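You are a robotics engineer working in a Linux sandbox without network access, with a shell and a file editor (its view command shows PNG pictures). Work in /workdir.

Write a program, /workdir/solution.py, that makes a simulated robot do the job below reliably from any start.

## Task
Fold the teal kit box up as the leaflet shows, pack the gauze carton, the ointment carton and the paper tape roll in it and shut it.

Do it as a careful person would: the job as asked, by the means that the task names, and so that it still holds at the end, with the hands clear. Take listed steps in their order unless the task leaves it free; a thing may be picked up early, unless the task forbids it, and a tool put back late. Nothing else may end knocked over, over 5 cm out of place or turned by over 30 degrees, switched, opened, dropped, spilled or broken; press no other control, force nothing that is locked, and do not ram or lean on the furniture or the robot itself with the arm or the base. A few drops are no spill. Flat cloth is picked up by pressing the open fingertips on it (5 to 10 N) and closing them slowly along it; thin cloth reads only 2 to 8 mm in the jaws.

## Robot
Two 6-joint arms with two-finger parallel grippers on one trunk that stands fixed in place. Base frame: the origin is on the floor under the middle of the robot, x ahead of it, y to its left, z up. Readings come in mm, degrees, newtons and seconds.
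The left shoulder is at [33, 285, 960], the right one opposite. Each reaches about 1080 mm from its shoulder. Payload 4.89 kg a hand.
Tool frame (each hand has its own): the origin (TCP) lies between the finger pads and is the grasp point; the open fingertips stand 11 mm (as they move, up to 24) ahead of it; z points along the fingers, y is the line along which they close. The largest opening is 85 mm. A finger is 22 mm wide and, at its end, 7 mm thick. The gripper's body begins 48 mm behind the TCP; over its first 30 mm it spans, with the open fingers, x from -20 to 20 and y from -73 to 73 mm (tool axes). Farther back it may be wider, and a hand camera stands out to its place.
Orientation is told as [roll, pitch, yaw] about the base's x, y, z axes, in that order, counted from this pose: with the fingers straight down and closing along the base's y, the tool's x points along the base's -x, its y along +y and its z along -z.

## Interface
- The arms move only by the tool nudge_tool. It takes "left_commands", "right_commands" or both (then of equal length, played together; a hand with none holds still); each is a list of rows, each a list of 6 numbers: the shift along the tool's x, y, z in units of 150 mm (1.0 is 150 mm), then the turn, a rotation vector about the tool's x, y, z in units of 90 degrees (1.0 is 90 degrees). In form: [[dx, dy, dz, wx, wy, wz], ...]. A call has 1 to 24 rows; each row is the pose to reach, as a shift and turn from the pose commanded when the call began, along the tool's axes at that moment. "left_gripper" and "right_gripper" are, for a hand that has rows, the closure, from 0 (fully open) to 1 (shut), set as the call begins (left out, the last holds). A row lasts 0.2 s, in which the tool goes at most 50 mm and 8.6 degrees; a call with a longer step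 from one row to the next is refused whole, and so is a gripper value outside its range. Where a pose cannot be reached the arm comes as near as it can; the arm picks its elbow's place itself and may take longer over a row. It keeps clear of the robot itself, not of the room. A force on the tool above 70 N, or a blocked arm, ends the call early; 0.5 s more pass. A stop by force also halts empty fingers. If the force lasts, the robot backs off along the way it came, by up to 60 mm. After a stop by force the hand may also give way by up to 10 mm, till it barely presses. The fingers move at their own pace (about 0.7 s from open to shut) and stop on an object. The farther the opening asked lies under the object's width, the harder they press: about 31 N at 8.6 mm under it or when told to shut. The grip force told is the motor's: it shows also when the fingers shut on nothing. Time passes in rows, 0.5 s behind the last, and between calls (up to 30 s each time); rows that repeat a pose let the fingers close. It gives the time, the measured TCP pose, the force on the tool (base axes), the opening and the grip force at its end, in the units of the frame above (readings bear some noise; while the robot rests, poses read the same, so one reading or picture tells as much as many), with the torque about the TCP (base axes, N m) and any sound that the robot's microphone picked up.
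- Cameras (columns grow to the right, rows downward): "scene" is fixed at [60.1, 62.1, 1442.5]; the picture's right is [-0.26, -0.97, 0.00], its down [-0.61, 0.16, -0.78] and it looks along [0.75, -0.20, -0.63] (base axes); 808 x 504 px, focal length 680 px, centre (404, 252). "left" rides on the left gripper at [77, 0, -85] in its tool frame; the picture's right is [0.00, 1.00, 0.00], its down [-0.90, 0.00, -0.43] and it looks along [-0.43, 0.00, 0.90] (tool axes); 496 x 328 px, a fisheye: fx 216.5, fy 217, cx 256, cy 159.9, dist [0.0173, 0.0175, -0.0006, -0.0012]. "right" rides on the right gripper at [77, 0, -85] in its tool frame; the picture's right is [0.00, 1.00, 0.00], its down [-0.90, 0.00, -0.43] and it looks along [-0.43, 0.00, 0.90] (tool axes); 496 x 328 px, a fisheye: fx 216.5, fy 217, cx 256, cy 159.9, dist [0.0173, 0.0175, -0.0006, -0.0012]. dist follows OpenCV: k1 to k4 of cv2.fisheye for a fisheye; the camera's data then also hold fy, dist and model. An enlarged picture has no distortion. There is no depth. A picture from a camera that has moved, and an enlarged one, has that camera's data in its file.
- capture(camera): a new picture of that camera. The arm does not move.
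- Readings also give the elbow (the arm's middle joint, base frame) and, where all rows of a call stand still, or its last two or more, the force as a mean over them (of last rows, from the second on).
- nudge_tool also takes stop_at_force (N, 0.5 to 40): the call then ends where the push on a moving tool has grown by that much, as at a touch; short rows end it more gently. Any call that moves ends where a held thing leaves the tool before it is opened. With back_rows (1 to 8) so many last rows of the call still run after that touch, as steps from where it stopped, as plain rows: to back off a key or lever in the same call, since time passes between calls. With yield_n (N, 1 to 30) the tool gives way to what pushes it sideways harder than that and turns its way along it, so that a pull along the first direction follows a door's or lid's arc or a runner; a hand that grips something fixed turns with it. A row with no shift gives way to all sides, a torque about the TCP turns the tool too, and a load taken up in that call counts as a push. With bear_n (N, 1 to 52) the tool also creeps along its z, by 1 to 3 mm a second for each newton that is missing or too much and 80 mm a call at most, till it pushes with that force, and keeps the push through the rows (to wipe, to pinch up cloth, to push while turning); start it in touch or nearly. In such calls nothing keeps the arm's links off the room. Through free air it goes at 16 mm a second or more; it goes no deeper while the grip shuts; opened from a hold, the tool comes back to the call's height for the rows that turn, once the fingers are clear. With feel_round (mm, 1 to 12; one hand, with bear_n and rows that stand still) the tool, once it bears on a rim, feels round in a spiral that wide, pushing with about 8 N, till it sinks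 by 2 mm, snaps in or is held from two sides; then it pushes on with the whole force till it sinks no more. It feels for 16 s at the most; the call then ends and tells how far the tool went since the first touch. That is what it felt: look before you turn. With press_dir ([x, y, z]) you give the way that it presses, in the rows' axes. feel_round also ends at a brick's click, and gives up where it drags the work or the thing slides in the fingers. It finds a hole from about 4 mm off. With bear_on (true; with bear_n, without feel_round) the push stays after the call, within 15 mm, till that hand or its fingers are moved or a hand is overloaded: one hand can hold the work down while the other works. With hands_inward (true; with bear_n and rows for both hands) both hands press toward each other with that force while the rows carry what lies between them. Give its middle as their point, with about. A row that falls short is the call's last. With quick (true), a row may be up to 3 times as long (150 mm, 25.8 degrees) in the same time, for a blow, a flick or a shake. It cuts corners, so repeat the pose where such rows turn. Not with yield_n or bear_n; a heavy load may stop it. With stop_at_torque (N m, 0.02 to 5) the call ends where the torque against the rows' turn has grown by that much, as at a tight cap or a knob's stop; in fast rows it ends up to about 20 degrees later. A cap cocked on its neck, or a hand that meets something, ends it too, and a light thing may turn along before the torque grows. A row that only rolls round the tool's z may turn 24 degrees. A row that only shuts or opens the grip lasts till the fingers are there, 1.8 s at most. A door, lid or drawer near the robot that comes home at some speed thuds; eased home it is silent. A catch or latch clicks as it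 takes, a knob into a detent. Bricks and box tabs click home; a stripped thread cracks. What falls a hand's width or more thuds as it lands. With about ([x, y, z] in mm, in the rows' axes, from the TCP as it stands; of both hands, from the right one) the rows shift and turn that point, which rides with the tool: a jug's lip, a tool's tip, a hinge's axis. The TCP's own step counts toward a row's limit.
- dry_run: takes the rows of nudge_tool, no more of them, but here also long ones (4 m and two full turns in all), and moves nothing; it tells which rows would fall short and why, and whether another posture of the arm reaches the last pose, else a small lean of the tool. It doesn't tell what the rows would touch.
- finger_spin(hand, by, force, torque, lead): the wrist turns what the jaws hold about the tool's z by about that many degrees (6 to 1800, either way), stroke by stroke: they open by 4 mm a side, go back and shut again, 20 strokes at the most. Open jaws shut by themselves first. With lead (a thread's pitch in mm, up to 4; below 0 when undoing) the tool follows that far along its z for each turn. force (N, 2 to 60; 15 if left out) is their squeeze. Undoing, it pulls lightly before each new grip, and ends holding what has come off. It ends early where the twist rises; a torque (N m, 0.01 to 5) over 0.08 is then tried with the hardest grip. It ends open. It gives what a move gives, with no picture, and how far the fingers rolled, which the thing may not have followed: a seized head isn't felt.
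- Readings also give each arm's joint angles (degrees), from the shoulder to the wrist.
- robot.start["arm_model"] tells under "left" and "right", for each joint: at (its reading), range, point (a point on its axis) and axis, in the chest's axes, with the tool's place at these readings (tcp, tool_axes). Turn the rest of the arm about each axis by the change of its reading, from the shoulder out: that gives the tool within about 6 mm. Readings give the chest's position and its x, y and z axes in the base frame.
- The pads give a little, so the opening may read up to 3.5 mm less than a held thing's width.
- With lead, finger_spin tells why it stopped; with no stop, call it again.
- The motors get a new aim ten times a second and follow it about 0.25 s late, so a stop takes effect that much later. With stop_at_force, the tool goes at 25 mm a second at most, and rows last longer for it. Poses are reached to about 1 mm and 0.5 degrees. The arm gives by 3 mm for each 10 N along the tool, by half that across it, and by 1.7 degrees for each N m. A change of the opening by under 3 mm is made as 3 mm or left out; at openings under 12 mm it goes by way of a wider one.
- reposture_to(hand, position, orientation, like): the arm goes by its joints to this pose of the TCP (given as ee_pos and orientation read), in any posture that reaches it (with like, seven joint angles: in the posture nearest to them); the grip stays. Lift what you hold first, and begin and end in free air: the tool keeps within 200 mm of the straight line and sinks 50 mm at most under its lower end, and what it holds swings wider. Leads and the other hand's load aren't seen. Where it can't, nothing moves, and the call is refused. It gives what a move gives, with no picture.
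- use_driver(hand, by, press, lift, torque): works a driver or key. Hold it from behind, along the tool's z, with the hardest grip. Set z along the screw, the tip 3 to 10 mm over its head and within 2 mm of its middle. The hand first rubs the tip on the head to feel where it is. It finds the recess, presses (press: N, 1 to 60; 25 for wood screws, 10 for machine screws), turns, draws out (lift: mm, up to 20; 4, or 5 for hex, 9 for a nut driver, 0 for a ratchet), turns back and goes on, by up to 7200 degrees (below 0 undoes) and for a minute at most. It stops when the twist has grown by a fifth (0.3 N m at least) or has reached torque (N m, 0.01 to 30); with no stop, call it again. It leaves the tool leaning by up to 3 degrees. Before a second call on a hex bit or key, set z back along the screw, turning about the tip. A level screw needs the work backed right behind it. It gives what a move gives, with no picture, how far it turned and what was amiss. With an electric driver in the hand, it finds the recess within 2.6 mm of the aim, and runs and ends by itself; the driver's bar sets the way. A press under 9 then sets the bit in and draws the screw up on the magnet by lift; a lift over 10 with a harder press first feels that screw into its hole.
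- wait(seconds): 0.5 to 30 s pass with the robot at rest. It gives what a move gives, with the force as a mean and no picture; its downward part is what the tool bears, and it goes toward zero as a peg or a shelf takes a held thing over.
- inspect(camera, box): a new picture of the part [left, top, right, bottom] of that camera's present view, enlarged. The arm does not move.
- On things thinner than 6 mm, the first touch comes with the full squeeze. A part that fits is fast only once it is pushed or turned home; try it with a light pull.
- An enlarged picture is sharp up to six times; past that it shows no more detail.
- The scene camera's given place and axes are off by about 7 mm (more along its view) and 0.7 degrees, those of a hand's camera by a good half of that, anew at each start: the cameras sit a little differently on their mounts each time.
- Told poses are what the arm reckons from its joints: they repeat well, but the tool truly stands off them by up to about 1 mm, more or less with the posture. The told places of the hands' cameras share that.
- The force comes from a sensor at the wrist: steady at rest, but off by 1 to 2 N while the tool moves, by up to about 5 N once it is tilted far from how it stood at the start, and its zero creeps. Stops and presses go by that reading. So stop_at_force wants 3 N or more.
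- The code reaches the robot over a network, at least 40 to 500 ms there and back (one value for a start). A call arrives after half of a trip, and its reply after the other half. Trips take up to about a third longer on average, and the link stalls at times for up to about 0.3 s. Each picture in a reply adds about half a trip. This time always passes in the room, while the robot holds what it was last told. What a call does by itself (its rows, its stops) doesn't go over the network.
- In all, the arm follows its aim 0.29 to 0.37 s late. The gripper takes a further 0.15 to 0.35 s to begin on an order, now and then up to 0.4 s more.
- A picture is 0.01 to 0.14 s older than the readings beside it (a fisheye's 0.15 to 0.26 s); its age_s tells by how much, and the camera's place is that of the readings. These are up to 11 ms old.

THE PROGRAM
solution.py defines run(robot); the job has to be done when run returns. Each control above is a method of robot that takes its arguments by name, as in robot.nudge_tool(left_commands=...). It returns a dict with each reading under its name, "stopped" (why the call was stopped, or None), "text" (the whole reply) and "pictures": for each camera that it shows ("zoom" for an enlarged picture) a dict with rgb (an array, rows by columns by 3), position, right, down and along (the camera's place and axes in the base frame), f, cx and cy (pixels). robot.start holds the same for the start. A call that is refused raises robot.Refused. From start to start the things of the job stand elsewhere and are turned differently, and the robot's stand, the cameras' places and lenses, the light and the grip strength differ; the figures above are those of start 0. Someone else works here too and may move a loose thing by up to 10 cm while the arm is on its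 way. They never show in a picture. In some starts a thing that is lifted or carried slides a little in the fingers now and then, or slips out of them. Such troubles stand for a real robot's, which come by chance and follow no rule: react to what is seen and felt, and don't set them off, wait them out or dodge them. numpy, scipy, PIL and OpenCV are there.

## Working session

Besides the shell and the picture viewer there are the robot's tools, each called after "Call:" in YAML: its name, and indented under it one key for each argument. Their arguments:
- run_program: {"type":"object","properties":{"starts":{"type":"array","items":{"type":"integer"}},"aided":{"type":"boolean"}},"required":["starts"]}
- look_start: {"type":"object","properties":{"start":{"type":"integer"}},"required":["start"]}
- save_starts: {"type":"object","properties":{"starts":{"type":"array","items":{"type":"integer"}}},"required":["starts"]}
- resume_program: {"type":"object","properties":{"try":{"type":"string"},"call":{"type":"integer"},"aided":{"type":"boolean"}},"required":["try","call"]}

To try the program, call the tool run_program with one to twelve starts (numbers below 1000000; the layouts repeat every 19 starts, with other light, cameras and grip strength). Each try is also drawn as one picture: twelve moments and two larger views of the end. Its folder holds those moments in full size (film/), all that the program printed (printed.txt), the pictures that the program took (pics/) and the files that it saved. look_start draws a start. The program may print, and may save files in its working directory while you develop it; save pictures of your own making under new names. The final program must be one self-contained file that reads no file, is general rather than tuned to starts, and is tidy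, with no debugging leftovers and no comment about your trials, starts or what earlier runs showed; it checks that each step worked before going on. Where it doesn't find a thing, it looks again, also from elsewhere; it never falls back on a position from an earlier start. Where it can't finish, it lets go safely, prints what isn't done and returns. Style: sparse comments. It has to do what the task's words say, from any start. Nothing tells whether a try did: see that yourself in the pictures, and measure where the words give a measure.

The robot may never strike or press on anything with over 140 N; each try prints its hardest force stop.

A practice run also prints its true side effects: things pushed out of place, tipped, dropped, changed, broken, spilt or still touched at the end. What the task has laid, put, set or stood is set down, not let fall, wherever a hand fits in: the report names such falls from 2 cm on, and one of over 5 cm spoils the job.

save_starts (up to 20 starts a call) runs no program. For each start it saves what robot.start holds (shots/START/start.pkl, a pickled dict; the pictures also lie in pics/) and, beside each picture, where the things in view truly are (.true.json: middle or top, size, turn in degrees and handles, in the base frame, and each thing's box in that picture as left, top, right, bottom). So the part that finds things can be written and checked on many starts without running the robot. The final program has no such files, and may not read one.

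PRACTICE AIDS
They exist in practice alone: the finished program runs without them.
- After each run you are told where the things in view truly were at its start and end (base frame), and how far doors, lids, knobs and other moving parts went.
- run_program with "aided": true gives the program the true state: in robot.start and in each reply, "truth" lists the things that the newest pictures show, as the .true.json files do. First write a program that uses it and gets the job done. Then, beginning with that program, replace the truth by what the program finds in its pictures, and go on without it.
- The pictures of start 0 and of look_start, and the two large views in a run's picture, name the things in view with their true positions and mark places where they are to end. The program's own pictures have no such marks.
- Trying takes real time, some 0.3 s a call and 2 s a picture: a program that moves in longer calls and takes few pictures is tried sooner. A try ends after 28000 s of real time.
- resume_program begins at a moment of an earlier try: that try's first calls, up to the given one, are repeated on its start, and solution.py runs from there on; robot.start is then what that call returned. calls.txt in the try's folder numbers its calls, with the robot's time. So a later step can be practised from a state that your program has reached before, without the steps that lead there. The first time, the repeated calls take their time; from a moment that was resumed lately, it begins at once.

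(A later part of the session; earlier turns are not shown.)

Call:
run_program:
  starts: [100,101,102,103,104,105,106,107,108,109,110,111]

```text
start 100: the program ran to its end; ended at 1390 s after 608 calls; force stops 0; side effects: none; picture: runs/067_start100/film.png
truly, at the start (base frame, mm): teal kit box middle [658.0, -114.0, 741.0], turned -145.0 degrees; gauze carton middle [851.0, -414.0, 751.0], turned 4.0 degrees; teal kit box inside top [659.0, -116.0, 743.0], turned -145.0 degrees; ointment carton middle [1011.0, -365.0, 750.0], turned -116.0 degrees; paper tape roll middle [417.0, 71.0, 749.0], turned -15.0 degrees; teal kit box left front ear middle [695.0, 34.0, 741.0], turned to -0.0 degrees (shut 90.0, open 0.0); teal kit box inner wall middle [570.0, 11.0, 741.0], turned to 0.0 degrees (shut 90.0, open 0.0); teal kit box wall top middle [586.0, -12.0, 741.0], turned to -0.0 degrees (shut 90.0, open 0.0); teal kit box front wall middle [601.0, -34.0, 741.0], turned to -0.0 degrees (shut 90.0, open 0.0); teal kit box left side middle [752.0, -48.0, 741.0], turned to 0.0 degrees (shut 90.0, open 0.0); teal kit box right front ear middle [506.0, -99.0, 741.0], turned to -0.0 degrees (shut 90.0, open 0.0); teal kit box right back ear middle [619.0, -261.0, 741.0], turned to 0.0 degrees (shut 90.0, open 0.0); teal kit box right lid wing middle [683.0, -334.0, 741.0], turned to 0.0 degrees (shut 90.0, open 0.0); teal kit box right side middle [563.0, -181.0, 741.0], turned to 0.0 degrees (shut 90.0, open 0.0); leaflet middle [931.0, -31.0, 873.0], turned -46.0 degrees; teal kit box left back ear middle [808.0, -128.0, 741.0], turned to 0.0 degrees (shut 90.0, open 0.0)
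truly, at the end (base frame, mm): teal kit box middle [585.0, -135.0, 741.0], turned -139.0 degrees; teal kit box inside top [586.0, -136.0, 743.0], turned -139.0 degrees
truly, parts that move: teal kit box left front ear turns from 90 (shut) to 0 (open) degrees: -0 at the start, -36.3 to 151.8 on the way, 89.6 at the end; teal kit box inner wall turns from 90 (shut) to 0 (open) degrees: 0 at the start, -0.1 to 109.4 on the way, 95.5 at the end; teal kit box wall top turns from 90 (shut) to 0 (open) degrees: -0 at the start, -0 to 98.5 on the way, 83.6 at the end; teal kit box front wall turns from 90 (shut) to 0 (open) degrees: -0 at the start, -0 to 90.7 on the way, 89.4 at the end; teal kit box left side turns from 90 (shut) to 0 (open) degrees: 0 at the start, 0 to 148.6 on the way, 89.8 at the end; teal kit box right front ear turns from 90 (shut) to 0 (open) degrees: -0 at the start, -42.5 to 152.8 on the way, 89.6 at the end; teal kit box right back ear turns from 90 (shut) to 0 (open) degrees: 0 at the start, -42.4 to 154.2 on the way, 89.5 at the end; teal kit box right lid wing turns from 90 (shut) to 0 (open) degrees: 0 at the start, 0 to 159.3 on the way, 95.2 at the end
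The box is folded, packed and shut.

start 101: the program ran to its end; ended at 1164 s after 536 calls; force stops 0; side effects: none; picture: runs/067_start101/film.png
truly, at the start (base frame, mm): teal kit box middle [658.0, 308.0, 741.0], turned -110.0 degrees; gauze carton middle [1040.0, 215.0, 751.0], turned 32.0 degrees; teal kit box inside top [660.0, 307.0, 743.0], turned -110.0 degrees; ointment carton middle [1008.0, 353.0, 750.0], turned 58.0 degrees; paper tape roll middle [430.0, 224.0, 749.0], turned -3.0 degrees; teal kit box inner wall middle [515.0, 361.0, 741.0], turned to 0.0 degrees (shut 90.0, open 0.0); teal kit box wall top middle [541.0, 351.0, 741.0], turned to -0.0 degrees (shut 90.0, open 0.0); teal kit box left front ear middle [605.0, 451.0, 741.0], turned to -0.0 degrees (shut 90.0, open 0.0); teal kit box front wall middle [566.0, 342.0, 741.0], turned to -0.0 degrees (shut 90.0, open 0.0); teal kit box right side middle [618.0, 199.0, 741.0], turned to 0.0 degrees (shut 90.0, open 0.0); teal kit box right back ear middle [710.0, 165.0, 741.0], turned to 0.0 degrees (shut 90.0, open 0.0); teal kit box right front ear middle [525.0, 234.0, 741.0], turned to -0.0 degrees (shut 90.0, open 0.0); leaflet middle [749.0, 594.0, 873.0], turned 1.0 degrees; teal kit box left side middle [699.0, 416.0, 741.0], turned to 0.0 degrees (shut 90.0, open 0.0); teal kit box right lid wing middle [804.0, 141.0, 741.0], turned to 0.0 degrees (shut 90.0, open 0.0); teal kit box back wall middle [751.0, 273.0, 741.0], turned to -0.0 degrees (shut 90.0, open 0.0)
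truly, at the end (base frame, mm): teal kit box middle [566.0, 266.0, 741.0], turned -95.0 degrees; gauze carton middle [548.0, 295.0, 754.0], turned 0.0 degrees; teal kit box inside top [568.0, 266.0, 743.0], turned -95.0 degrees; ointment carton middle [617.0, 269.0, 753.0], turned 85.0 degrees; paper tape roll middle [546.0, 235.0, 752.0], turned 131.0 degrees; teal kit box wall top middle [496.0, 272.0, 790.0], turned to 84.5 degrees (shut 90.0, open 0.0); teal kit box front wall middle [492.0, 273.0, 766.0], turned to 89.4 degrees (shut 90.0, open 0.0); teal kit box lid flap middle [504.0, 272.0, 768.0], turned to 86.4 degrees (shut 90.0, open 0.0); teal kit box inner wall middle [499.0, 272.0, 767.0], turned to 94.7 degrees (shut 90.0, open 0.0); teal kit box left lid wing middle [579.0, 350.0, 770.0], turned to 95.9 degrees (shut 90.0, open 0.0); teal kit box lid middle [573.0, 265.0, 788.0], turned to 93.3 degrees (shut 90.0, open 0.0); teal kit box left side middle [575.0, 357.0, 766.0], turned to 90.2 degrees (shut 90.0, open 0.0)
truly, parts that move: teal kit box inner wall turns from 90 (shut) to 0 (open) degrees: 0 at the start, 0 to 108.9 on the way, 94.7 at the end; teal kit box wall top turns from 90 (shut) to 0 (open) degrees: -0 at the start, -0 to 98.5 on the way, 84.5 at the end; teal kit box left front ear turns from 90 (shut) to 0 (open) degrees: -0 at the start, -44.8 to 154.7 on the way, 89.6 at the end; teal kit box front wall turns from 90 (shut) to 0 (open) degrees: -0 at the start, -0 to 90.7 on the way, 89.4 at the end; teal kit box right side turns from 90 (shut) to 0 (open) degrees: 0 at the start, 0 to 149.7 on the way, 90.2 at the end; teal kit box right back ear turns from 90 (shut) to 0 (open) degrees: 0 at the start, -41 to 155.7 on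 the way, 90 at the end; teal kit box right front ear turns from 90 (shut) to 0 (open) degrees: -0 at the start, -41.1 to 160.1 on the way, 89.6 at the end; teal kit box left side turns from 90 (shut) to 0 (open) degrees: 0 at the start, 0 to 150.7 on the way, 90.2 at the end
The box is folded, packed and shut.

start 102: the program ran to its end; ended at 1132 s after 548 calls; force stops 0; side effects: none; picture: runs/067_start102/film.png
truly, at the start (base frame, mm): teal kit box middle [678.0, -135.0, 741.0], turned -134.0 degrees; gauze carton middle [1075.0, -367.0, 751.0], turned -148.0 degrees; teal kit box inside top [679.0, -136.0, 743.0], turned -134.0 degrees; ointment carton middle [970.0, -339.0, 750.0], turned 92.0 degrees; paper tape roll middle [483.0, 8.0, 749.0], turned -152.0 degrees; teal kit box right back ear middle [668.0, -286.0, 741.0], turned to 0.0 degrees (shut 90.0, open 0.0); teal kit box right lid wing middle [745.0, -346.0, 741.0], turned to 0.0 degrees (shut 90.0, open 0.0); teal kit box right side middle [598.0, -218.0, 741.0], turned to 0.0 degrees (shut 90.0, open 0.0); teal kit box inner wall middle [569.0, -29.0, 741.0], turned to 0.0 degrees (shut 90.0, open 0.0); teal kit box wall top middle [588.0, -48.0, 741.0], turned to -0.0 degrees (shut 90.0, open 0.0); teal kit box back wall middle [749.0, -204.0, 741.0], turned to -0.0 degrees (shut 90.0, open 0.0); teal kit box front wall middle [608.0, -67.0, 741.0], turned to -0.0 degrees (shut 90.0, open 0.0); teal kit box left front ear middle [687.0, 17.0, 741.0], turned to -0.0 degrees (shut 90.0, open 0.0); teal kit box lid middle [816.0, -268.0, 741.0], turned to 0.0 degrees (shut 90.0, open 0.0); teal kit box right front ear middle [526.0, -149.0, 741.0], turned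 to -0.0 degrees (shut 90.0, open 0.0); teal kit box lid flap middle [879.0, -330.0, 741.0], turned to 0.0 degrees (shut 90.0, open 0.0)
truly, at the end (base frame, mm): teal kit box middle [583.0, -134.0, 741.0], turned -138.0 degrees; gauze carton middle [593.0, -98.0, 754.0], turned -48.0 degrees; teal kit box inside top [585.0, -135.0, 743.0], turned -138.0 degrees; ointment carton middle [618.0, -162.0, 753.0], turned 42.0 degrees; paper tape roll middle [550.0, -153.0, 752.0], turned -139.0 degrees
truly, parts that move: teal kit box right back ear turns from 90 (shut) to 0 (open) degrees: 0 at the start, -47.6 to 152.5 on the way, 90.1 at the end; teal kit box right lid wing turns from 90 (shut) to 0 (open) degrees: 0 at the start, 0 to 161.4 on the way, 96.4 at the end; teal kit box right side turns from 90 (shut) to 0 (open) degrees: 0 at the start, 0 to 151.4 on the way, 90.5 at the end; teal kit box inner wall turns from 90 (shut) to 0 (open) degrees: 0 at the start, 0 to 109.2 on the way, 94.7 at the end; teal kit box wall top turns from 90 (shut) to 0 (open) degrees: -0 at the start, -0 to 98.8 on the way, 84.4 at the end; teal kit box back wall turns from 90 (shut) to 0 (open) degrees: -0 at the start, -0 to 90.6 on the way, 87.4 at the end; teal kit box front wall turns from 90 (shut) to 0 (open) degrees: -0 at the start, -0 to 90.7 on the way, 89.4 at the end; teal kit box left front ear turns from 90 (shut) to 0 (open) degrees: -0 at the start, -20.6 to 155 on the way, 89.6 at the end
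The box is folded, packed and shut.

start 103: the program ran to its end; ended at 1206 s after 553 calls; force stops 0; side effects: none; picture: runs/067_start103/film.png
truly, at the start (base frame, mm): teal kit box middle [763.0, -186.0, 741.0], turned -126.0 degrees; gauze carton middle [871.0, -464.0, 751.0], turned 9.0 degrees; teal kit box inside top [764.0, -187.0, 743.0], turned -126.0 degrees; ointment carton middle [1028.0, -454.0, 750.0], turned 164.0 degrees; paper tape roll middle [563.0, 143.0, 749.0], turned 117.0 degrees; teal kit box inner wall middle [638.0, -98.0, 741.0], turned to 0.0 degrees (shut 90.0, open 0.0); teal kit box wall top middle [660.0, -113.0, 741.0], turned to -0.0 degrees (shut 90.0, open 0.0); teal kit box left front ear middle [748.0, -34.0, 741.0], turned to -0.0 degrees (shut 90.0, open 0.0); teal kit box front wall middle [683.0, -129.0, 741.0], turned to -0.0 degrees (shut 90.0, open 0.0); teal kit box right front ear middle [614.0, -222.0, 741.0], turned to -0.0 degrees (shut 90.0, open 0.0); teal kit box right side middle [695.0, -281.0, 741.0], turned to 0.0 degrees (shut 90.0, open 0.0); teal kit box left side middle [830.0, -92.0, 741.0], turned to 0.0 degrees (shut 90.0, open 0.0); teal kit box right back ear middle [775.0, -337.0, 741.0], turned to 0.0 degrees (shut 90.0, open 0.0); leaflet middle [951.0, 29.0, 873.0], turned -46.0 degrees
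truly, at the end (base frame, mm): teal kit box middle [578.0, -58.0, 741.0], turned -142.0 degrees; gauze carton middle [587.0, -25.0, 754.0], turned -53.0 degrees; teal kit box inside top [579.0, -60.0, 743.0], turned -142.0 degrees; ointment carton middle [610.0, -89.0, 753.0], turned -141.0 degrees; paper tape roll middle [540.0, -76.0, 752.0], turned -55.0 degrees
truly, parts that move: teal kit box inner wall turns from 90 (shut) to 0 (open) degrees: 0 at the start, 0 to 109.1 on the way, 94.7 at the end; teal kit box wall top turns from 90 (shut) to 0 (open) degrees: -0 at the start, -0 to 98.5 on the way, 84.4 at the end; teal kit box left front ear turns from 90 (shut) to 0 (open) degrees: -0 at the start, -33.7 to 151.7 on the way, 89.6 at the end; teal kit box front wall turns from 90 (shut) to 0 (open) degrees: -0 at the start, -0 to 90.6 on the way, 89.4 at the end; teal kit box right front ear turns from 90 (shut) to 0 (open) degrees: -0 at the start, -39.4 to 153.2 on the way, 89.6 at the end; teal kit box right side turns from 90 (shut) to 0 (open) degrees: 0 at the start, 0 to 149.3 on the way, 90 at the end; teal kit box left side turns from 90 (shut) to 0 (open) degrees: 0 at the start, 0 to 148 on the way, 89.9 at the end; teal kit box right back ear turns from 90 (shut) to 0 (open) degrees: 0 at the start, -39.4 to 155.8 on the way, 89.5 at the end
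The box is folded, packed and shut.

start 104: the program ran to its end; ended at 1259 s after 554 calls; force stops 0; side effects: none; picture: runs/067_start104/film.png
truly, at the start (base frame, mm): teal kit box middle [627.0, -232.0, 741.0], turned -130.0 degrees; gauze carton middle [1020.0, -331.0, 751.0], turned -65.0 degrees; teal kit box inside top [628.0, -233.0, 743.0], turned -130.0 degrees; ointment carton middle [965.0, -560.0, 750.0], turned 39.0 degrees; paper tape roll middle [572.0, 0.0, 749.0], turned 17.0 degrees; teal kit box right back ear middle [628.0, -383.0, 741.0], turned to 0.0 degrees (shut 90.0, open 0.0); teal kit box right lid wing middle [708.0, -437.0, 741.0], turned to 0.0 degrees (shut 90.0, open 0.0); teal kit box left front ear middle [625.0, -79.0, 741.0], turned to -0.0 degrees (shut 90.0, open 0.0); teal kit box right side middle [553.0, -320.0, 741.0], turned to 0.0 degrees (shut 90.0, open 0.0); teal kit box inner wall middle [510.0, -133.0, 741.0], turned to 0.0 degrees (shut 90.0, open 0.0); teal kit box wall top middle [531.0, -151.0, 741.0], turned to -0.0 degrees (shut 90.0, open 0.0); teal kit box front wall middle [552.0, -168.0, 741.0], turned to -0.0 degrees (shut 90.0, open 0.0); teal kit box lid middle [774.0, -355.0, 741.0], turned to -0.0 degrees (shut 90.0, open 0.0); teal kit box back wall middle [702.0, -295.0, 741.0], turned to -0.0 degrees (shut 90.0, open 0.0); leaflet middle [869.0, -36.0, 873.0], turned -45.0 degrees; teal kit box left side middle [702.0, -143.0, 741.0], turned to 0.0 degrees (shut 90.0, open 0.0)
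truly, at the end (base frame, mm): teal kit box middle [628.0, -246.0, 741.0], turned -139.0 degrees; gauze carton middle [639.0, -214.0, 754.0], turned 41.0 degrees; teal kit box inside top [630.0, -247.0, 743.0], turned -139.0 degrees; ointment carton middle [664.0, -276.0, 753.0], turned 41.0 degrees; paper tape roll middle [594.0, -265.0, 752.0], turned -154.0 degrees; teal kit box right lid wing middle [566.0, -305.0, 771.0], turned to 94.8 degrees (shut 90.0, open 0.0); teal kit box right side middle [559.0, -306.0, 766.0], turned to 90.0 degrees (shut 90.0, open 0.0)
truly, parts that move: teal kit box right back ear turns from 90 (shut) to 0 (open) degrees: 0 at the start, -41.1 to 154 on the way, 90.7 at the end; teal kit box right lid wing turns from 90 (shut) to 0 (open) degrees: 0 at the start, 0 to 158.8 on the way, 94.8 at the end; teal kit box left front ear turns from 90 (shut) to 0 (open) degrees: -0 at the start, -18.1 to 157.3 on the way, 89.6 at the end; teal kit box right side turns from 90 (shut) to 0 (open) degrees: 0 at the start, 0 to 149.7 on the way, 90 at the end; teal kit box inner wall turns from 90 (shut) to 0 (open) degrees: 0 at the start, 0 to 108.9 on the way, 95.9 at the end; teal kit box wall top turns from 90 (shut) to 0 (open) degrees: -0 at the start, -0 to 98.5 on the way, 83.1 at the end; teal kit box front wall turns from 90 (shut) to 0 (open) degrees: -0 at the start, -0 to 90.8 on the way, 89.4 at the end; teal kit box lid turns from 90 (shut) to 0 (open) degrees: -0 at the start, -2.7 to 92.2 on the way, 92.2 at the end
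The box is folded, packed and shut.

start 105: the program ran to its end; ended at 1211 s after 519 calls; force stops 0; side effects: none; picture: runs/067_start105/film.png
truly, at the start (base frame, mm): teal kit box middle [741.0, -39.0, 741.0], turned -121.0 degrees; gauze carton middle [941.0, -324.0, 751.0], turned -172.0 degrees; teal kit box inside top [743.0, -40.0, 743.0], turned -121.0 degrees; ointment carton middle [1051.0, -279.0, 750.0], turned -91.0 degrees; paper tape roll middle [619.0, 198.0, 749.0], turned -60.0 degrees; teal kit box inner wall middle [611.0, 41.0, 741.0], turned to 0.0 degrees (shut 90.0, open 0.0); teal kit box wall top middle [634.0, 27.0, 741.0], turned to -0.0 degrees (shut 90.0, open 0.0); teal kit box front wall middle [658.0, 12.0, 741.0], turned to -0.0 degrees (shut 90.0, open 0.0); teal kit box left front ear middle [716.0, 112.0, 741.0], turned to -0.0 degrees (shut 90.0, open 0.0); teal kit box right front ear middle [596.0, -85.0, 741.0], turned to -0.0 degrees (shut 90.0, open 0.0); teal kit box right back ear middle [765.0, -188.0, 741.0], turned to 0.0 degrees (shut 90.0, open 0.0); teal kit box right lid wing middle [853.0, -230.0, 741.0], turned to 0.0 degrees (shut 90.0, open 0.0); teal kit box left side middle [802.0, 60.0, 741.0], turned to 0.0 degrees (shut 90.0, open 0.0); teal kit box right side middle [681.0, -138.0, 741.0], turned to 0.0 degrees (shut 90.0, open 0.0)
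truly, at the end (base frame, mm): teal kit box middle [671.0, -13.0, 741.0], turned -140.0 degrees; gauze carton middle [680.0, 21.0, 754.0], turned -50.0 degrees; teal kit box inside top [672.0, -14.0, 743.0], turned -140.0 degrees; ointment carton middle [710.0, -44.0, 753.0], turned -140.0 degrees; paper tape roll middle [639.0, -25.0, 752.0], turned -20.0 degrees
truly, parts that move: teal kit box inner wall turns from 90 (shut) to 0 (open) degrees: 0 at the start, 0 to 109.8 on the way, 98.3 at the end; teal kit box wall top turns from 90 (shut) to 0 (open) degrees: -0 at the start, -0 to 95.9 on the way, 80.8 at the end; teal kit box front wall turns from 90 (shut) to 0 (open) degrees: -0 at the start, -0 to 90.7 on the way, 89.5 at the end; teal kit box left front ear turns from 90 (shut) to 0 (open) degrees: -0 at the start, -27.9 to 160.3 on the way, 89.6 at the end; teal kit box right front ear turns from 90 (shut) to 0 (open) degrees: -0 at the start, -34.8 to 155.8 on the way, 89.6 at the end; teal kit box right back ear turns from 90 (shut) to 0 (open) degrees: 0 at the start, -34.7 to 155.8 on the way, 91.8 at the end; teal kit box right lid wing turns from 90 (shut) to 0 (open) degrees: 0 at the start, 0 to 160.3 on the way, 95.8 at the end; teal kit box left side turns from 90 (shut) to 0 (open) degrees: 0 at the start, 0 to 146.4 on the way, 89.3 at the end
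The box is folded, packed and shut.

start 106: the program ran to its end; ended at 1216 s after 531 calls; force stops 0; side effects: none; picture: runs/067_start106/film.png
truly, at the start (base frame, mm): teal kit box middle [676.0, -82.0, 741.0], turned -139.0 degrees; gauze carton middle [1066.0, -436.0, 751.0], turned 68.0 degrees; teal kit box inside top [678.0, -84.0, 743.0], turned -139.0 degrees; ointment carton middle [950.0, -343.0, 750.0], turned -176.0 degrees; paper tape roll middle [559.0, 224.0, 749.0], turned 135.0 degrees; teal kit box inner wall middle [576.0, 33.0, 741.0], turned to 0.0 degrees (shut 90.0, open 0.0); teal kit box wall top middle [594.0, 13.0, 741.0], turned to -0.0 degrees (shut 90.0, open 0.0); teal kit box right lid wing middle [724.0, -298.0, 741.0], turned to 0.0 degrees (shut 90.0, open 0.0); teal kit box right back ear middle [653.0, -232.0, 741.0], turned to 0.0 degrees (shut 90.0, open 0.0); teal kit box front wall middle [612.0, -8.0, 741.0], turned to -0.0 degrees (shut 90.0, open 0.0); teal kit box left front ear middle [698.0, 69.0, 741.0], turned to -0.0 degrees (shut 90.0, open 0.0); teal kit box right side middle [589.0, -158.0, 741.0], turned to 0.0 degrees (shut 90.0, open 0.0); teal kit box right front ear middle [524.0, -82.0, 741.0], turned to -0.0 degrees (shut 90.0, open 0.0); teal kit box lid middle [802.0, -227.0, 741.0], turned to 0.0 degrees (shut 90.0, open 0.0); teal kit box back wall middle [741.0, -157.0, 741.0], turned to -0.0 degrees (shut 90.0, open 0.0); teal kit box lid flap middle [860.0, -294.0, 741.0], turned to 0.0 degrees (shut 90.0, open 0.0)
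truly, at the end (base frame, mm): teal kit box middle [574.0, -49.0, 741.0], turned -140.0 degrees; gauze carton middle [586.0, -16.0, 754.0], turned -136.0 degrees; teal kit box inside top [575.0, -51.0, 743.0], turned -140.0 degrees; ointment carton middle [597.0, -88.0, 753.0], turned -140.0 degrees; paper tape roll middle [534.0, -72.0, 752.0], turned -35.0 degrees
truly, parts that move: teal kit box inner wall turns from 90 (shut) to 0 (open) degrees: 0 at the start, 0 to 108.9 on the way, 94.7 at the end; teal kit box wall top turns from 90 (shut) to 0 (open) degrees: -0 at the start, -0 to 98.5 on the way, 84.4 at the end; teal kit box right lid wing turns from 90 (shut) to 0 (open) degrees: 0 at the start, 0 to 161.7 on the way, 96.6 at the end; teal kit box right back ear turns from 90 (shut) to 0 (open) degrees: 0 at the start, -42.7 to 154.4 on the way, 90.6 at the end; teal kit box front wall turns from 90 (shut) to 0 (open) degrees: -0 at the start, -0 to 90.6 on the way, 89.4 at the end; teal kit box left front ear turns from 90 (shut) to 0 (open) degrees: -0 at the start, -26.3 to 151.9 on the way, 89.6 at the end; teal kit box right side turns from 90 (shut) to 0 (open) degrees: 0 at the start, 0 to 150.1 on the way, 90 at the end; teal kit box right front ear turns from 90 (shut) to 0 (open) degrees: -0 at the start, -42.7 to 151.5 on the way, 89.6 at the end
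The box is folded, packed and shut.

start 107: the program ran to its end; ended at 1220 s after 548 calls; force stops 0; side effects: none; picture: runs/067_start107/film.png
truly, at the start (base frame, mm): teal kit box middle [641.0, 252.0, 741.0], turned -114.0 degrees; gauze carton middle [1068.0, 381.0, 751.0], turned -3.0 degrees; teal kit box inside top [643.0, 252.0, 743.0], turned -114.0 degrees; ointment carton middle [1007.0, 240.0, 750.0], turned -10.0 degrees; paper tape roll middle [393.0, 419.0, 749.0], turned -30.0 degrees; leaflet middle [690.0, 539.0, 873.0], turned 0.0 degrees; teal kit box right back ear middle [683.0, 107.0, 741.0], turned to 0.0 degrees (shut 90.0, open 0.0); teal kit box right side middle [594.0, 147.0, 741.0], turned to 0.0 degrees (shut 90.0, open 0.0); teal kit box left front ear middle [597.0, 398.0, 741.0], turned to -0.0 degrees (shut 90.0, open 0.0); teal kit box right lid wing middle [776.0, 77.0, 741.0], turned to 0.0 degrees (shut 90.0, open 0.0); teal kit box inner wall middle [502.0, 314.0, 741.0], turned to -0.0 degrees (shut 90.0, open 0.0); teal kit box wall top middle [526.0, 303.0, 741.0], turned to -0.0 degrees (shut 90.0, open 0.0); teal kit box front wall middle [551.0, 292.0, 741.0], turned to -0.0 degrees (shut 90.0, open 0.0); teal kit box right front ear middle [503.0, 187.0, 741.0], turned to -0.0 degrees (shut 90.0, open 0.0); teal kit box left side middle [688.0, 358.0, 741.0], turned to 0.0 degrees (shut 90.0, open 0.0); teal kit box back wall middle [731.0, 212.0, 741.0], turned to -0.0 degrees (shut 90.0, open 0.0)
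truly, at the end (base frame, mm): teal kit box middle [535.0, 219.0, 741.0], turned -95.0 degrees; gauze carton middle [516.0, 250.0, 754.0], turned -10.0 degrees; teal kit box inside top [537.0, 219.0, 743.0], turned -95.0 degrees; ointment carton middle [579.0, 223.0, 753.0], turned 85.0 degrees; paper tape roll middle [515.0, 189.0, 752.0], turned -54.0 degrees; teal kit box wall top middle [464.0, 225.0, 790.0], turned to 84.6 degrees (shut 90.0, open 0.0); teal kit box lid middle [542.0, 218.0, 789.0], turned to 93.0 degrees (shut 90.0, open 0.0); teal kit box lid flap middle [473.0, 225.0, 769.0], turned to 86.7 degrees (shut 90.0, open 0.0); teal kit box front wall middle [461.0, 226.0, 766.0], turned to 89.4 degrees (shut 90.0, open 0.0); teal kit box left lid wing middle [547.0, 303.0, 771.0], turned to 97.5 degrees (shut 90.0, open 0.0); teal kit box inner wall middle [468.0, 225.0, 767.0], turned to 94.5 degrees (shut 90.0, open 0.0); teal kit box left side middle [544.0, 310.0, 766.0], turned to 89.3 degrees (shut 90.0, open 0.0); teal kit box right front ear middle [459.0, 163.0, 765.0], turned to 89.6 degrees (shut 90.0, open 0.0)
truly, parts that move: teal kit box right back ear turns from 90 (shut) to 0 (open) degrees: 0 at the start, -43.3 to 154.9 on the way, 91.6 at the end; teal kit box right side turns from 90 (shut) to 0 (open) degrees: 0 at the start, 0 to 150.2 on the way, 90.4 at the end; teal kit box left front ear turns from 90 (shut) to 0 (open) degrees: -0 at the start, -22.8 to 155.2 on the way, 89.6 at the end; teal kit box right lid wing turns from 90 (shut) to 0 (open) degrees: 0 at the start, 0 to 161.4 on the way, 96.4 at the end; teal kit box inner wall turns from 90 (shut) to 0 (open) degrees: -0 at the start, -0 to 108.7 on the way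, 94.5 at the end; teal kit box wall top turns from 90 (shut) to 0 (open) degrees: -0 at the start, -0 to 98.8 on the way, 84.6 at the end; teal kit box front wall turns from 90 (shut) to 0 (open) degrees: -0 at the start, -0 to 90.7 on the way, 89.4 at the end; teal kit box right front ear turns from 90 (shut) to 0 (open) degrees: -0 at the start, -43.3 to 156 on the way, 89.6 at the end
The box is folded, packed and shut.

start 108: the program ran to its end; ended at 1195 s after 529 calls; force stops 0; side effects: none; picture: runs/067_start108/film.png
truly, at the start (base frame, mm): teal kit box middle [720.0, -156.0, 741.0], turned -162.0 degrees; gauze carton middle [932.0, -473.0, 751.0], turned 27.0 degrees; teal kit box inside top [720.0, -157.0, 743.0], turned -162.0 degrees; ointment carton middle [1054.0, -425.0, 750.0], turned -90.0 degrees; paper tape roll middle [671.0, 199.0, 749.0], turned -14.0 degrees; teal kit box inner wall middle [672.0, -11.0, 741.0], turned to -0.0 degrees (shut 90.0, open 0.0); teal kit box wall top middle [680.0, -36.0, 741.0], turned to -0.0 degrees (shut 90.0, open 0.0); teal kit box front wall middle [689.0, -62.0, 741.0], turned to -0.0 degrees (shut 90.0, open 0.0); teal kit box right front ear middle [579.0, -97.0, 741.0], turned to -0.0 degrees (shut 90.0, open 0.0); teal kit box left front ear middle [798.0, -25.0, 741.0], turned to -0.0 degrees (shut 90.0, open 0.0); teal kit box right lid wing middle [680.0, -373.0, 741.0], turned to 0.0 degrees (shut 90.0, open 0.0); leaflet middle [949.0, 25.0, 873.0], turned -47.0 degrees; teal kit box right side middle [610.0, -192.0, 741.0], turned to 0.0 degrees (shut 90.0, open 0.0); teal kit box left side middle [829.0, -119.0, 741.0], turned to 0.0 degrees (shut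 90.0, open 0.0); teal kit box lid flap middle [807.0, -421.0, 741.0], turned to 0.0 degrees (shut 90.0, open 0.0); teal kit box right back ear middle [641.0, -285.0, 741.0], turned to 0.0 degrees (shut 90.0, open 0.0)
truly, at the end (base frame, mm): teal kit box middle [577.0, -54.0, 741.0], turned -140.0 degrees; gauze carton middle [587.0, -20.0, 754.0], turned 131.0 degrees; teal kit box inside top [578.0, -55.0, 743.0], turned -140.0 degrees; ointment carton middle [602.0, -97.0, 753.0], turned -139.0 degrees
truly, parts that move: teal kit box inner wall turns from 90 (shut) to 0 (open) degrees: -0 at the start, -0 to 109.1 on the way, 94.4 at the end; teal kit box wall top turns from 90 (shut) to 0 (open) degrees: -0 at the start, -0 to 98.6 on the way, 84.7 at the end; teal kit box front wall turns from 90 (shut) to 0 (open) degrees: -0 at the start, -0 to 90.6 on the way, 89.4 at the end; teal kit box right front ear turns from 90 (shut) to 0 (open) degrees: -0 at the start, -47.8 to 155.3 on the way, 89.6 at the end; teal kit box left front ear turns from 90 (shut) to 0 (open) degrees: -0 at the start, -36 to 153.4 on the way, 89.6 at the end; teal kit box right lid wing turns from 90 (shut) to 0 (open) degrees: 0 at the start, 0 to 160.1 on the way, 95.7 at the end; teal kit box right side turns from 90 (shut) to 0 (open) degrees: 0 at the start, 0 to 151.5 on the way, 90.4 at the end; teal kit box left side turns from 90 (shut) to 0 (open) degrees: 0 at the start, 0 to 148.5 on the way, 89.9 at the end
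The box is folded, packed and shut.

start 109: the program ran to its end; ended at 1325 s after 549 calls; force stops 0; side effects: none; picture: runs/067_start109/film.png
truly, at the start (base frame, mm): teal kit box middle [616.0, 319.0, 741.0], turned -107.0 degrees; gauze carton middle [959.0, 199.0, 751.0], turned -76.0 degrees; teal kit box inside top [618.0, 319.0, 743.0], turned -107.0 degrees; ointment carton middle [1077.0, 202.0, 750.0], turned -30.0 degrees; paper tape roll middle [368.0, 319.0, 749.0], turned -57.0 degrees; leaflet middle [735.0, 595.0, 873.0], turned 1.0 degrees; teal kit box left front ear middle [555.0, 459.0, 741.0], turned to -0.0 degrees (shut 90.0, open 0.0); teal kit box left side middle [650.0, 430.0, 741.0], turned to 0.0 degrees (shut 90.0, open 0.0); teal kit box wall top middle [496.0, 357.0, 741.0], turned to -0.0 degrees (shut 90.0, open 0.0); teal kit box front wall middle [522.0, 348.0, 741.0], turned to -0.0 degrees (shut 90.0, open 0.0); teal kit box inner wall middle [470.0, 365.0, 741.0], turned to 0.0 degrees (shut 90.0, open 0.0); teal kit box left back ear middle [744.0, 400.0, 741.0], turned to 0.0 degrees (shut 90.0, open 0.0); teal kit box right side middle [582.0, 209.0, 741.0], turned to 0.0 degrees (shut 90.0, open 0.0); teal kit box right back ear middle [675.0, 180.0, 741.0], turned to 0.0 degrees (shut 90.0, open 0.0); teal kit box right front ear middle [486.0, 239.0, 741.0], turned to -0.0 degrees (shut 90.0, open 0.0); teal kit box right lid wing middle [770.0, 161.0, 741.0], turned to 0.0 degrees (shut 90.0, open 0.0)
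truly, at the end (base frame, mm): teal kit box middle [560.0, 268.0, 741.0], turned -94.0 degrees; gauze carton middle [539.0, 300.0, 754.0], turned 86.0 degrees; teal kit box inside top [561.0, 268.0, 743.0], turned -94.0 degrees; ointment carton middle [608.0, 257.0, 753.0], turned -94.0 degrees; paper tape roll middle [540.0, 238.0, 752.0], turned -1.0 degrees; teal kit box wall top middle [489.0, 273.0, 790.0], turned to 83.8 degrees (shut 90.0, open 0.0); teal kit box lid flap middle [497.0, 273.0, 768.0], turned to 86.5 degrees (shut 90.0, open 0.0); teal kit box front wall middle [485.0, 274.0, 766.0], turned to 89.4 degrees (shut 90.0, open 0.0); teal kit box left lid wing middle [570.0, 353.0, 771.0], turned to 95.7 degrees (shut 90.0, open 0.0); teal kit box inner wall middle [493.0, 273.0, 767.0], turned to 95.3 degrees (shut 90.0, open 0.0); teal kit box lid middle [567.0, 268.0, 789.0], turned to 93.2 degrees (shut 90.0, open 0.0); teal kit box left side middle [566.0, 360.0, 766.0], turned to 89.3 degrees (shut 90.0, open 0.0)
truly, parts that move: teal kit box left front ear turns from 90 (shut) to 0 (open) degrees: -0 at the start, -27.9 to 153.5 on the way, 89.6 at the end; teal kit box left side turns from 90 (shut) to 0 (open) degrees: 0 at the start, 0 to 146.2 on the way, 89.3 at the end; teal kit box wall top turns from 90 (shut) to 0 (open) degrees: -0 at the start, -0 to 98.5 on the way, 83.8 at the end; teal kit box front wall turns from 90 (shut) to 0 (open) degrees: -0 at the start, -0 to 90.6 on the way, 89.4 at the end; teal kit box inner wall turns from 90 (shut) to 0 (open) degrees: 0 at the start, 0 to 109.2 on the way, 95.3 at the end; teal kit box left back ear turns from 90 (shut) to 0 (open) degrees: 0 at the start, -27.9 to 157.7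 on the way, 93.4 at the end; teal kit box right side turns from 90 (shut) to 0 (open) degrees: 0 at the start, 0 to 150.3 on the way, 90 at the end; teal kit box right back ear turns from 90 (shut) to 0 (open) degrees: 0 at the start, -43.2 to 153.6 on the way, 89.7 at the end
The box is folded, packed and shut.

start 110: the program ran to its end; ended at 1197 s after 565 calls; force stops 0; side effects: none; picture: runs/067_start110/film.png
truly, at the start (base frame, mm): teal kit box middle [741.0, -34.0, 741.0], turned -150.0 degrees; gauze carton middle [1009.0, -351.0, 751.0], turned -138.0 degrees; teal kit box inside top [742.0, -36.0, 743.0], turned -150.0 degrees; ointment carton middle [1107.0, -253.0, 750.0], turned -55.0 degrees; paper tape roll middle [556.0, 148.0, 749.0], turned 48.0 degrees; teal kit box inner wall middle [664.0, 98.0, 741.0], turned to -0.0 degrees (shut 90.0, open 0.0); teal kit box wall top middle [678.0, 74.0, 741.0], turned to -0.0 degrees (shut 90.0, open 0.0); teal kit box left front ear middle [790.0, 111.0, 741.0], turned to -0.0 degrees (shut 90.0, open 0.0); teal kit box front wall middle [691.0, 51.0, 741.0], turned to -0.0 degrees (shut 90.0, open 0.0); teal kit box right back ear middle [691.0, -177.0, 741.0], turned to 0.0 degrees (shut 90.0, open 0.0); teal kit box right front ear middle [591.0, -6.0, 741.0], turned to -0.0 degrees (shut 90.0, open 0.0); teal kit box right lid wing middle [748.0, -255.0, 741.0], turned to 0.0 degrees (shut 90.0, open 0.0); teal kit box left side middle [841.0, 24.0, 741.0], turned to 0.0 degrees (shut 90.0, open 0.0); teal kit box right side middle [641.0, -92.0, 741.0], turned to 0.0 degrees (shut 90.0, open 0.0); leaflet middle [1019.0, 89.0, 873.0], turned -48.0 degrees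; teal kit box back wall middle [791.0, -119.0, 741.0], turned to -0.0 degrees (shut 90.0, open 0.0)
truly, at the end (base frame, mm): teal kit box middle [598.0, 66.0, 741.0], turned -141.0 degrees; gauze carton middle [608.0, 100.0, 754.0], turned -51.0 degrees; teal kit box inside top [599.0, 64.0, 743.0], turned -141.0 degrees; ointment carton middle [649.0, 44.0, 753.0], turned 39.0 degrees; paper tape roll middle [567.0, 53.0, 752.0], turned -94.0 degrees
truly, parts that move: teal kit box inner wall turns from 90 (shut) to 0 (open) degrees: -0 at the start, -0 to 108.2 on the way, 95.6 at the end; teal kit box wall top turns from 90 (shut) to 0 (open) degrees: -0 at the start, -0 to 98.6 on the way, 83.5 at the end; teal kit box left front ear turns from 90 (shut) to 0 (open) degrees: -0 at the start, -25.3 to 153.1 on the way, 89.6 at the end; teal kit box front wall turns from 90 (shut) to 0 (open) degrees: -0 at the start, -0 to 90.7 on the way, 89.4 at the end; teal kit box right back ear turns from 90 (shut) to 0 (open) degrees: 0 at the start, -41.9 to 155.8 on the way, 90.1 at the end; teal kit box right front ear turns from 90 (shut) to 0 (open) degrees: -0 at the start, -42 to 157.7 on the way, 89.6 at the end; teal kit box right lid wing turns from 90 (shut) to 0 (open) degrees: 0 at the start, 0 to 160 on the way, 95.6 at the end; teal kit box left side turns from 90 (shut) to 0 (open) degrees: 0 at the start, 0 to 145.2 on the way, 89.3 at the end
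The box is folded, packed and shut.

start 111: the program ran to its end; ended at 1373 s after 577 calls; force stops 0; side effects: none; picture: runs/067_start111/film.png
truly, at the start (base frame, mm): teal kit box middle [644.0, -225.0, 741.0], turned -161.0 degrees; gauze carton middle [892.0, -552.0, 751.0], turned 22.0 degrees; teal kit box inside top [644.0, -227.0, 743.0], turned -161.0 degrees; ointment carton middle [983.0, -436.0, 750.0], turned 161.0 degrees; paper tape roll middle [522.0, 52.0, 749.0], turned 157.0 degrees; teal kit box inner wall middle [595.0, -81.0, 741.0], turned to -0.0 degrees (shut 90.0, open 0.0); teal kit box wall top middle [603.0, -106.0, 741.0], turned to -0.0 degrees (shut 90.0, open 0.0); teal kit box front wall middle [612.0, -132.0, 741.0], turned to -0.0 degrees (shut 90.0, open 0.0); teal kit box right front ear middle [502.0, -168.0, 741.0], turned to -0.0 degrees (shut 90.0, open 0.0); teal kit box left front ear middle [721.0, -93.0, 741.0], turned to -0.0 degrees (shut 90.0, open 0.0); teal kit box right lid wing middle [607.0, -443.0, 741.0], turned to 0.0 degrees (shut 90.0, open 0.0); leaflet middle [878.0, -48.0, 873.0], turned -45.0 degrees; teal kit box right back ear middle [566.0, -355.0, 741.0], turned to 0.0 degrees (shut 90.0, open 0.0); teal kit box lid flap middle [734.0, -490.0, 741.0], turned to 0.0 degrees (shut 90.0, open 0.0); teal kit box lid middle [706.0, -406.0, 741.0], turned to -0.0 degrees (shut 90.0, open 0.0); teal kit box right side middle [534.0, -263.0, 741.0], turned to 0.0 degrees (shut 90.0, open 0.0)
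truly, at the end (base frame, mm): teal kit box middle [625.0, -244.0, 741.0], turned -139.0 degrees; gauze carton middle [631.0, -206.0, 754.0], turned 132.0 degrees; teal kit box inside top [626.0, -245.0, 743.0], turned -139.0 degrees; ointment carton middle [662.0, -269.0, 753.0], turned -139.0 degrees; paper tape roll middle [586.0, -262.0, 752.0], turned 169.0 degrees; teal kit box right lid wing middle [563.0, -303.0, 773.0], turned to 95.4 degrees (shut 90.0, open 0.0); teal kit box right side middle [556.0, -304.0, 766.0], turned to 90.0 degrees (shut 90.0, open 0.0)
truly, parts that move: teal kit box inner wall turns from 90 (shut) to 0 (open) degrees: -0 at the start, -0 to 108.7 on the way, 96 at the end; teal kit box wall top turns from 90 (shut) to 0 (open) degrees: -0 at the start, -0 to 98.7 on the way, 83.1 at the end; teal kit box front wall turns from 90 (shut) to 0 (open) degrees: -0 at the start, -0 to 90.7 on the way, 89.4 at the end; teal kit box right front ear turns from 90 (shut) to 0 (open) degrees: -0 at the start, -41.8 to 151.9 on the way, 89.6 at the end; teal kit box left front ear turns from 90 (shut) to 0 (open) degrees: -0 at the start, -19.7 to 152 on the way, 89.6 at the end; teal kit box right lid wing turns from 90 (shut) to 0 (open) degrees: 0 at the start, 0 to 159.6 on the way, 95.4 at the end; teal kit box right back ear turns from 90 (shut) to 0 (open) degrees: 0 at the start, -41.7 to 152.9 on the way, 89.4 at the end; teal kit box lid flap turns from 90 (shut) to 0 (open) degrees: 0 at the start, 0 to 110.2 on the way, 88 at the end
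The box is folded, packed and shut.
```

```bash
cd /workdir; ls runs/067_start100 runs/067_start100/film; ls runs/067_start100/pics | tail -6; cat > t_end.py <<'E'
import sys,glob,cv2,numpy as np
T=[]
for d in sorted(glob.glob(f'runs/{sys.argv[1]}_start*')):
    im=cv2.imread(d+'/film.png'); h=im.shape[0]
    t=cv2.resize(im[h-400:,:640],(480,300),interpolation=cv2.INTER_AREA); t=(255*(t/255)**.75).astype(np.uint8)
    cv2.putText(t,d.split('start')[1],(8,28),0,1,(0,255,255),2); T.append(t)
while len(T)%4: T.append(0*T[0])
cv2.imwrite('/tmp/ends.png',np.vstack([np.hstack(T[i:i+4]) for i in range(0,len(T),4)]))
E
python t_end.py 067
```

```text
runs/067_start100:
calls.txt
film
film.png
pics
printed.txt
solution.py

runs/067_start100/film:
00_0s.png
01_40s.png
02_88s.png
03_165s.png
04_231s.png
05_328s.png
06_464s.png
07_645s.png
08_894s.png
09_1046s.png
10_1224s.png
11_1390s.png
658_zoom.json
658_zoom.png
659_zoom.json
659_zoom.png
660_zoom.json
660_zoom.png
```

View /tmp/ends.png

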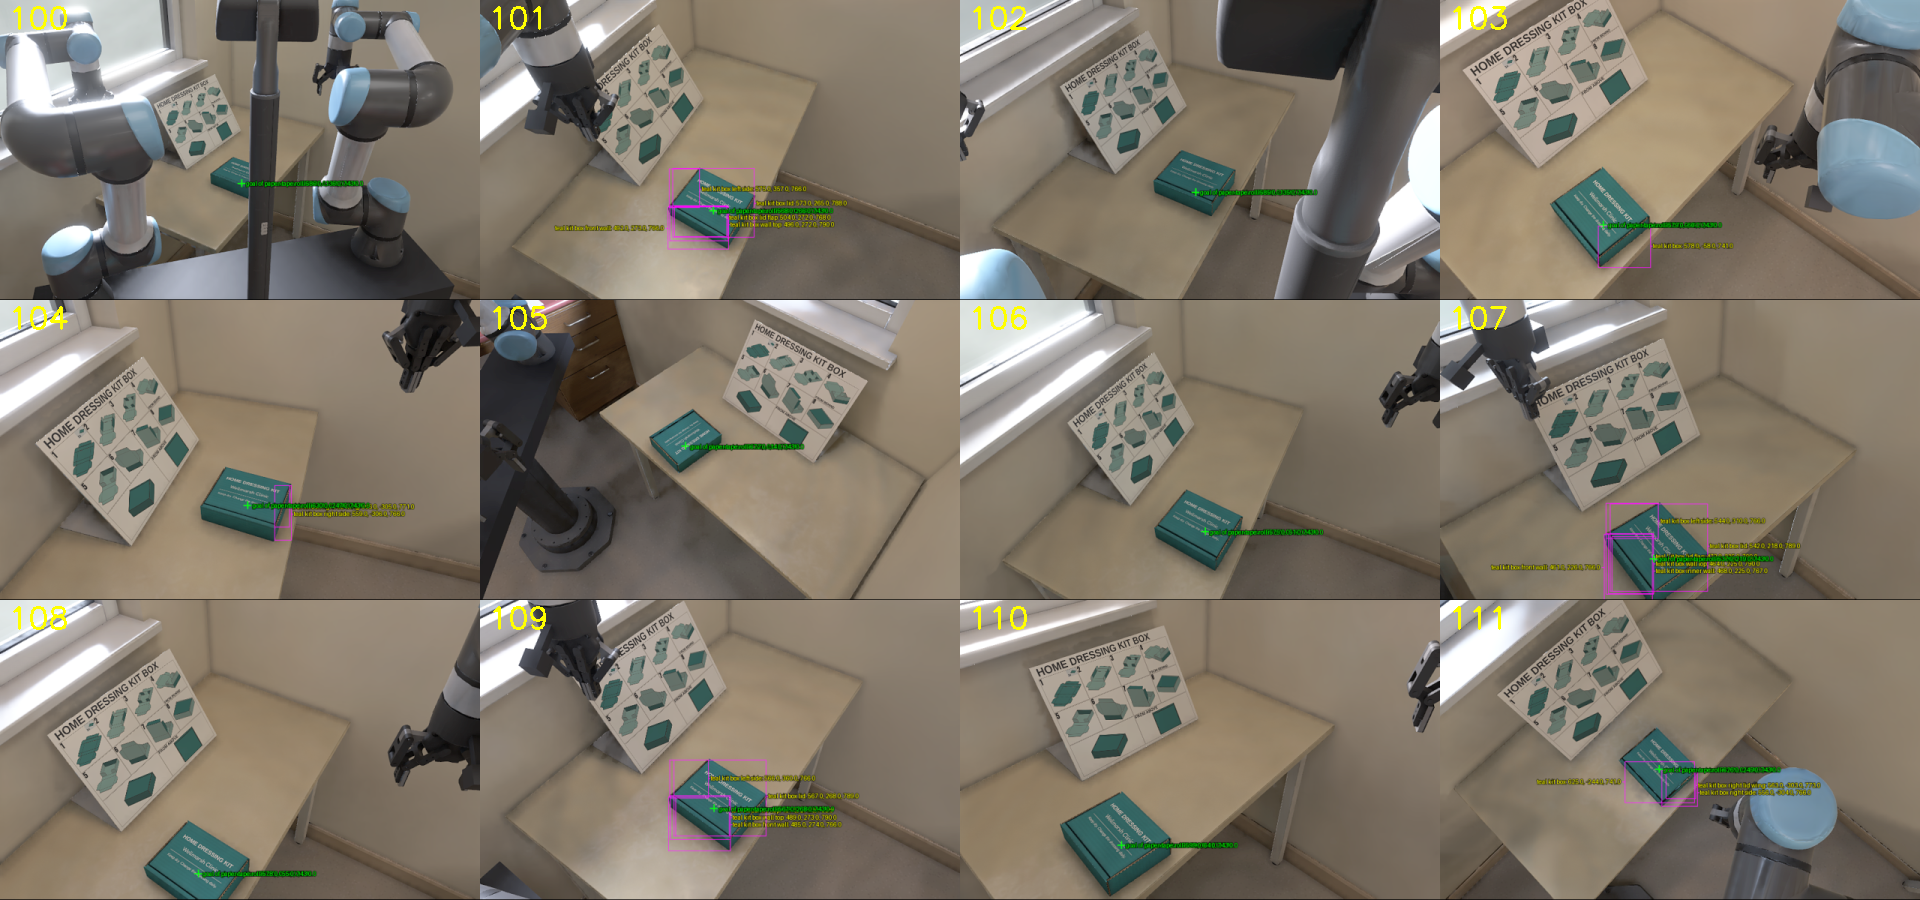

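```bash
cd /workdir; head -c 900 runs/067_start105/calls.txt; echo; echo ...; for d in runs/067_start*; do echo "$d clicks: $(grep -o -i 'click' $d/calls.txt | wc -l) thud: $(grep -c -i 'thud' $d/calls.txt) left-tool: $(grep -c 'left the tool' $d/calls.txt) reach: $(grep -c 'out of reach' $d/calls.txt) stop: $(grep -c -i 'stop' $d/calls.txt)"; done; cat runs/067_start105/printed.txt; ls runs/067_start105/pics | grep png | tail -22 | tr '\n' ' '
```

```text
1 7.0 s nudge_tool
2 10.1 s nudge_tool
3 13.1 s nudge_tool
4 18.9 s nudge_tool
5 20.5 s nudge_tool
6 20.7 s capture
7 23.1 s nudge_tool
8 23.2 s capture
9 27.4 s nudge_tool
10 27.5 s capture
11 33.3 s nudge_tool
12 34.9 s nudge_tool
13 35.1 s capture
14 40.2 s nudge_tool
15 46.0 s nudge_tool
16 48.2 s nudge_tool
17 48.4 s capture
18 50.9 s nudge_tool
19 51.1 s capture
20 55.4 s nudge_tool
21 55.6 s capture
22 61.0 s nudge_tool
23 61.2 s capture
24 65.1 s nudge_tool
25 65.3 s capture
26 65.6 s inspect
27 77.8 s nudge_tool
28 79.6 s nudge_tool
29 81.7 s nudge_tool
30 85.0 s nudge_tool
31 87.3 s nudge_tool
32 118.9 s nudge_tool
33 123.9 s nudge_tool
34 124.1 s inspect
35 124.4 s capture
36 124.7 s capture
37 127.2 s nudge_tool
38 129.4 s nudge_tool
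39 131.0 s nudge_tool
40 132.7 s nudge_tool
41 137.9 s nudge_tool
42 140.5 s nudge_tool
43 140.8 s inspect
44 141.1 s capture
45 141.3 s capture
...
runs/067_start100 clicks: 0 thud: 0 left-tool: 0 reach: 0 stop: 0
runs/067_start101 clicks: 0 thud: 0 left-tool: 0 reach: 0 stop: 0
runs/067_start102 clicks: 0 thud: 0 left-tool: 0 reach: 0 stop: 0
runs/067_start103 clicks: 0 thud: 0 left-tool: 0 reach: 0 stop: 0
runs/067_start104 clicks: 0 thud: 0 left-tool: 0 reach: 0 stop: 0
runs/067_start105 clicks: 0 thud: 0 left-tool: 0 reach: 0 stop: 0
runs/067_start106 clicks: 0 thud: 0 left-tool: 0 reach: 0 stop: 0
runs/067_start107 clicks: 0 thud: 0 left-tool: 0 reach: 0 stop: 0
runs/067_start108 clicks: 0 thud: 0 left-tool: 0 reach: 0 stop: 0
runs/067_start109 clicks: 0 thud: 0 left-tool: 0 reach: 0 stop: 0
runs/067_start110 clicks: 0 thud: 0 left-tool: 0 reach: 0 stop: 0
runs/067_start111 clicks: 0 thud: 0 left-tool: 0 reach: 0 stop: 0
The box is folded, packed and shut.
```

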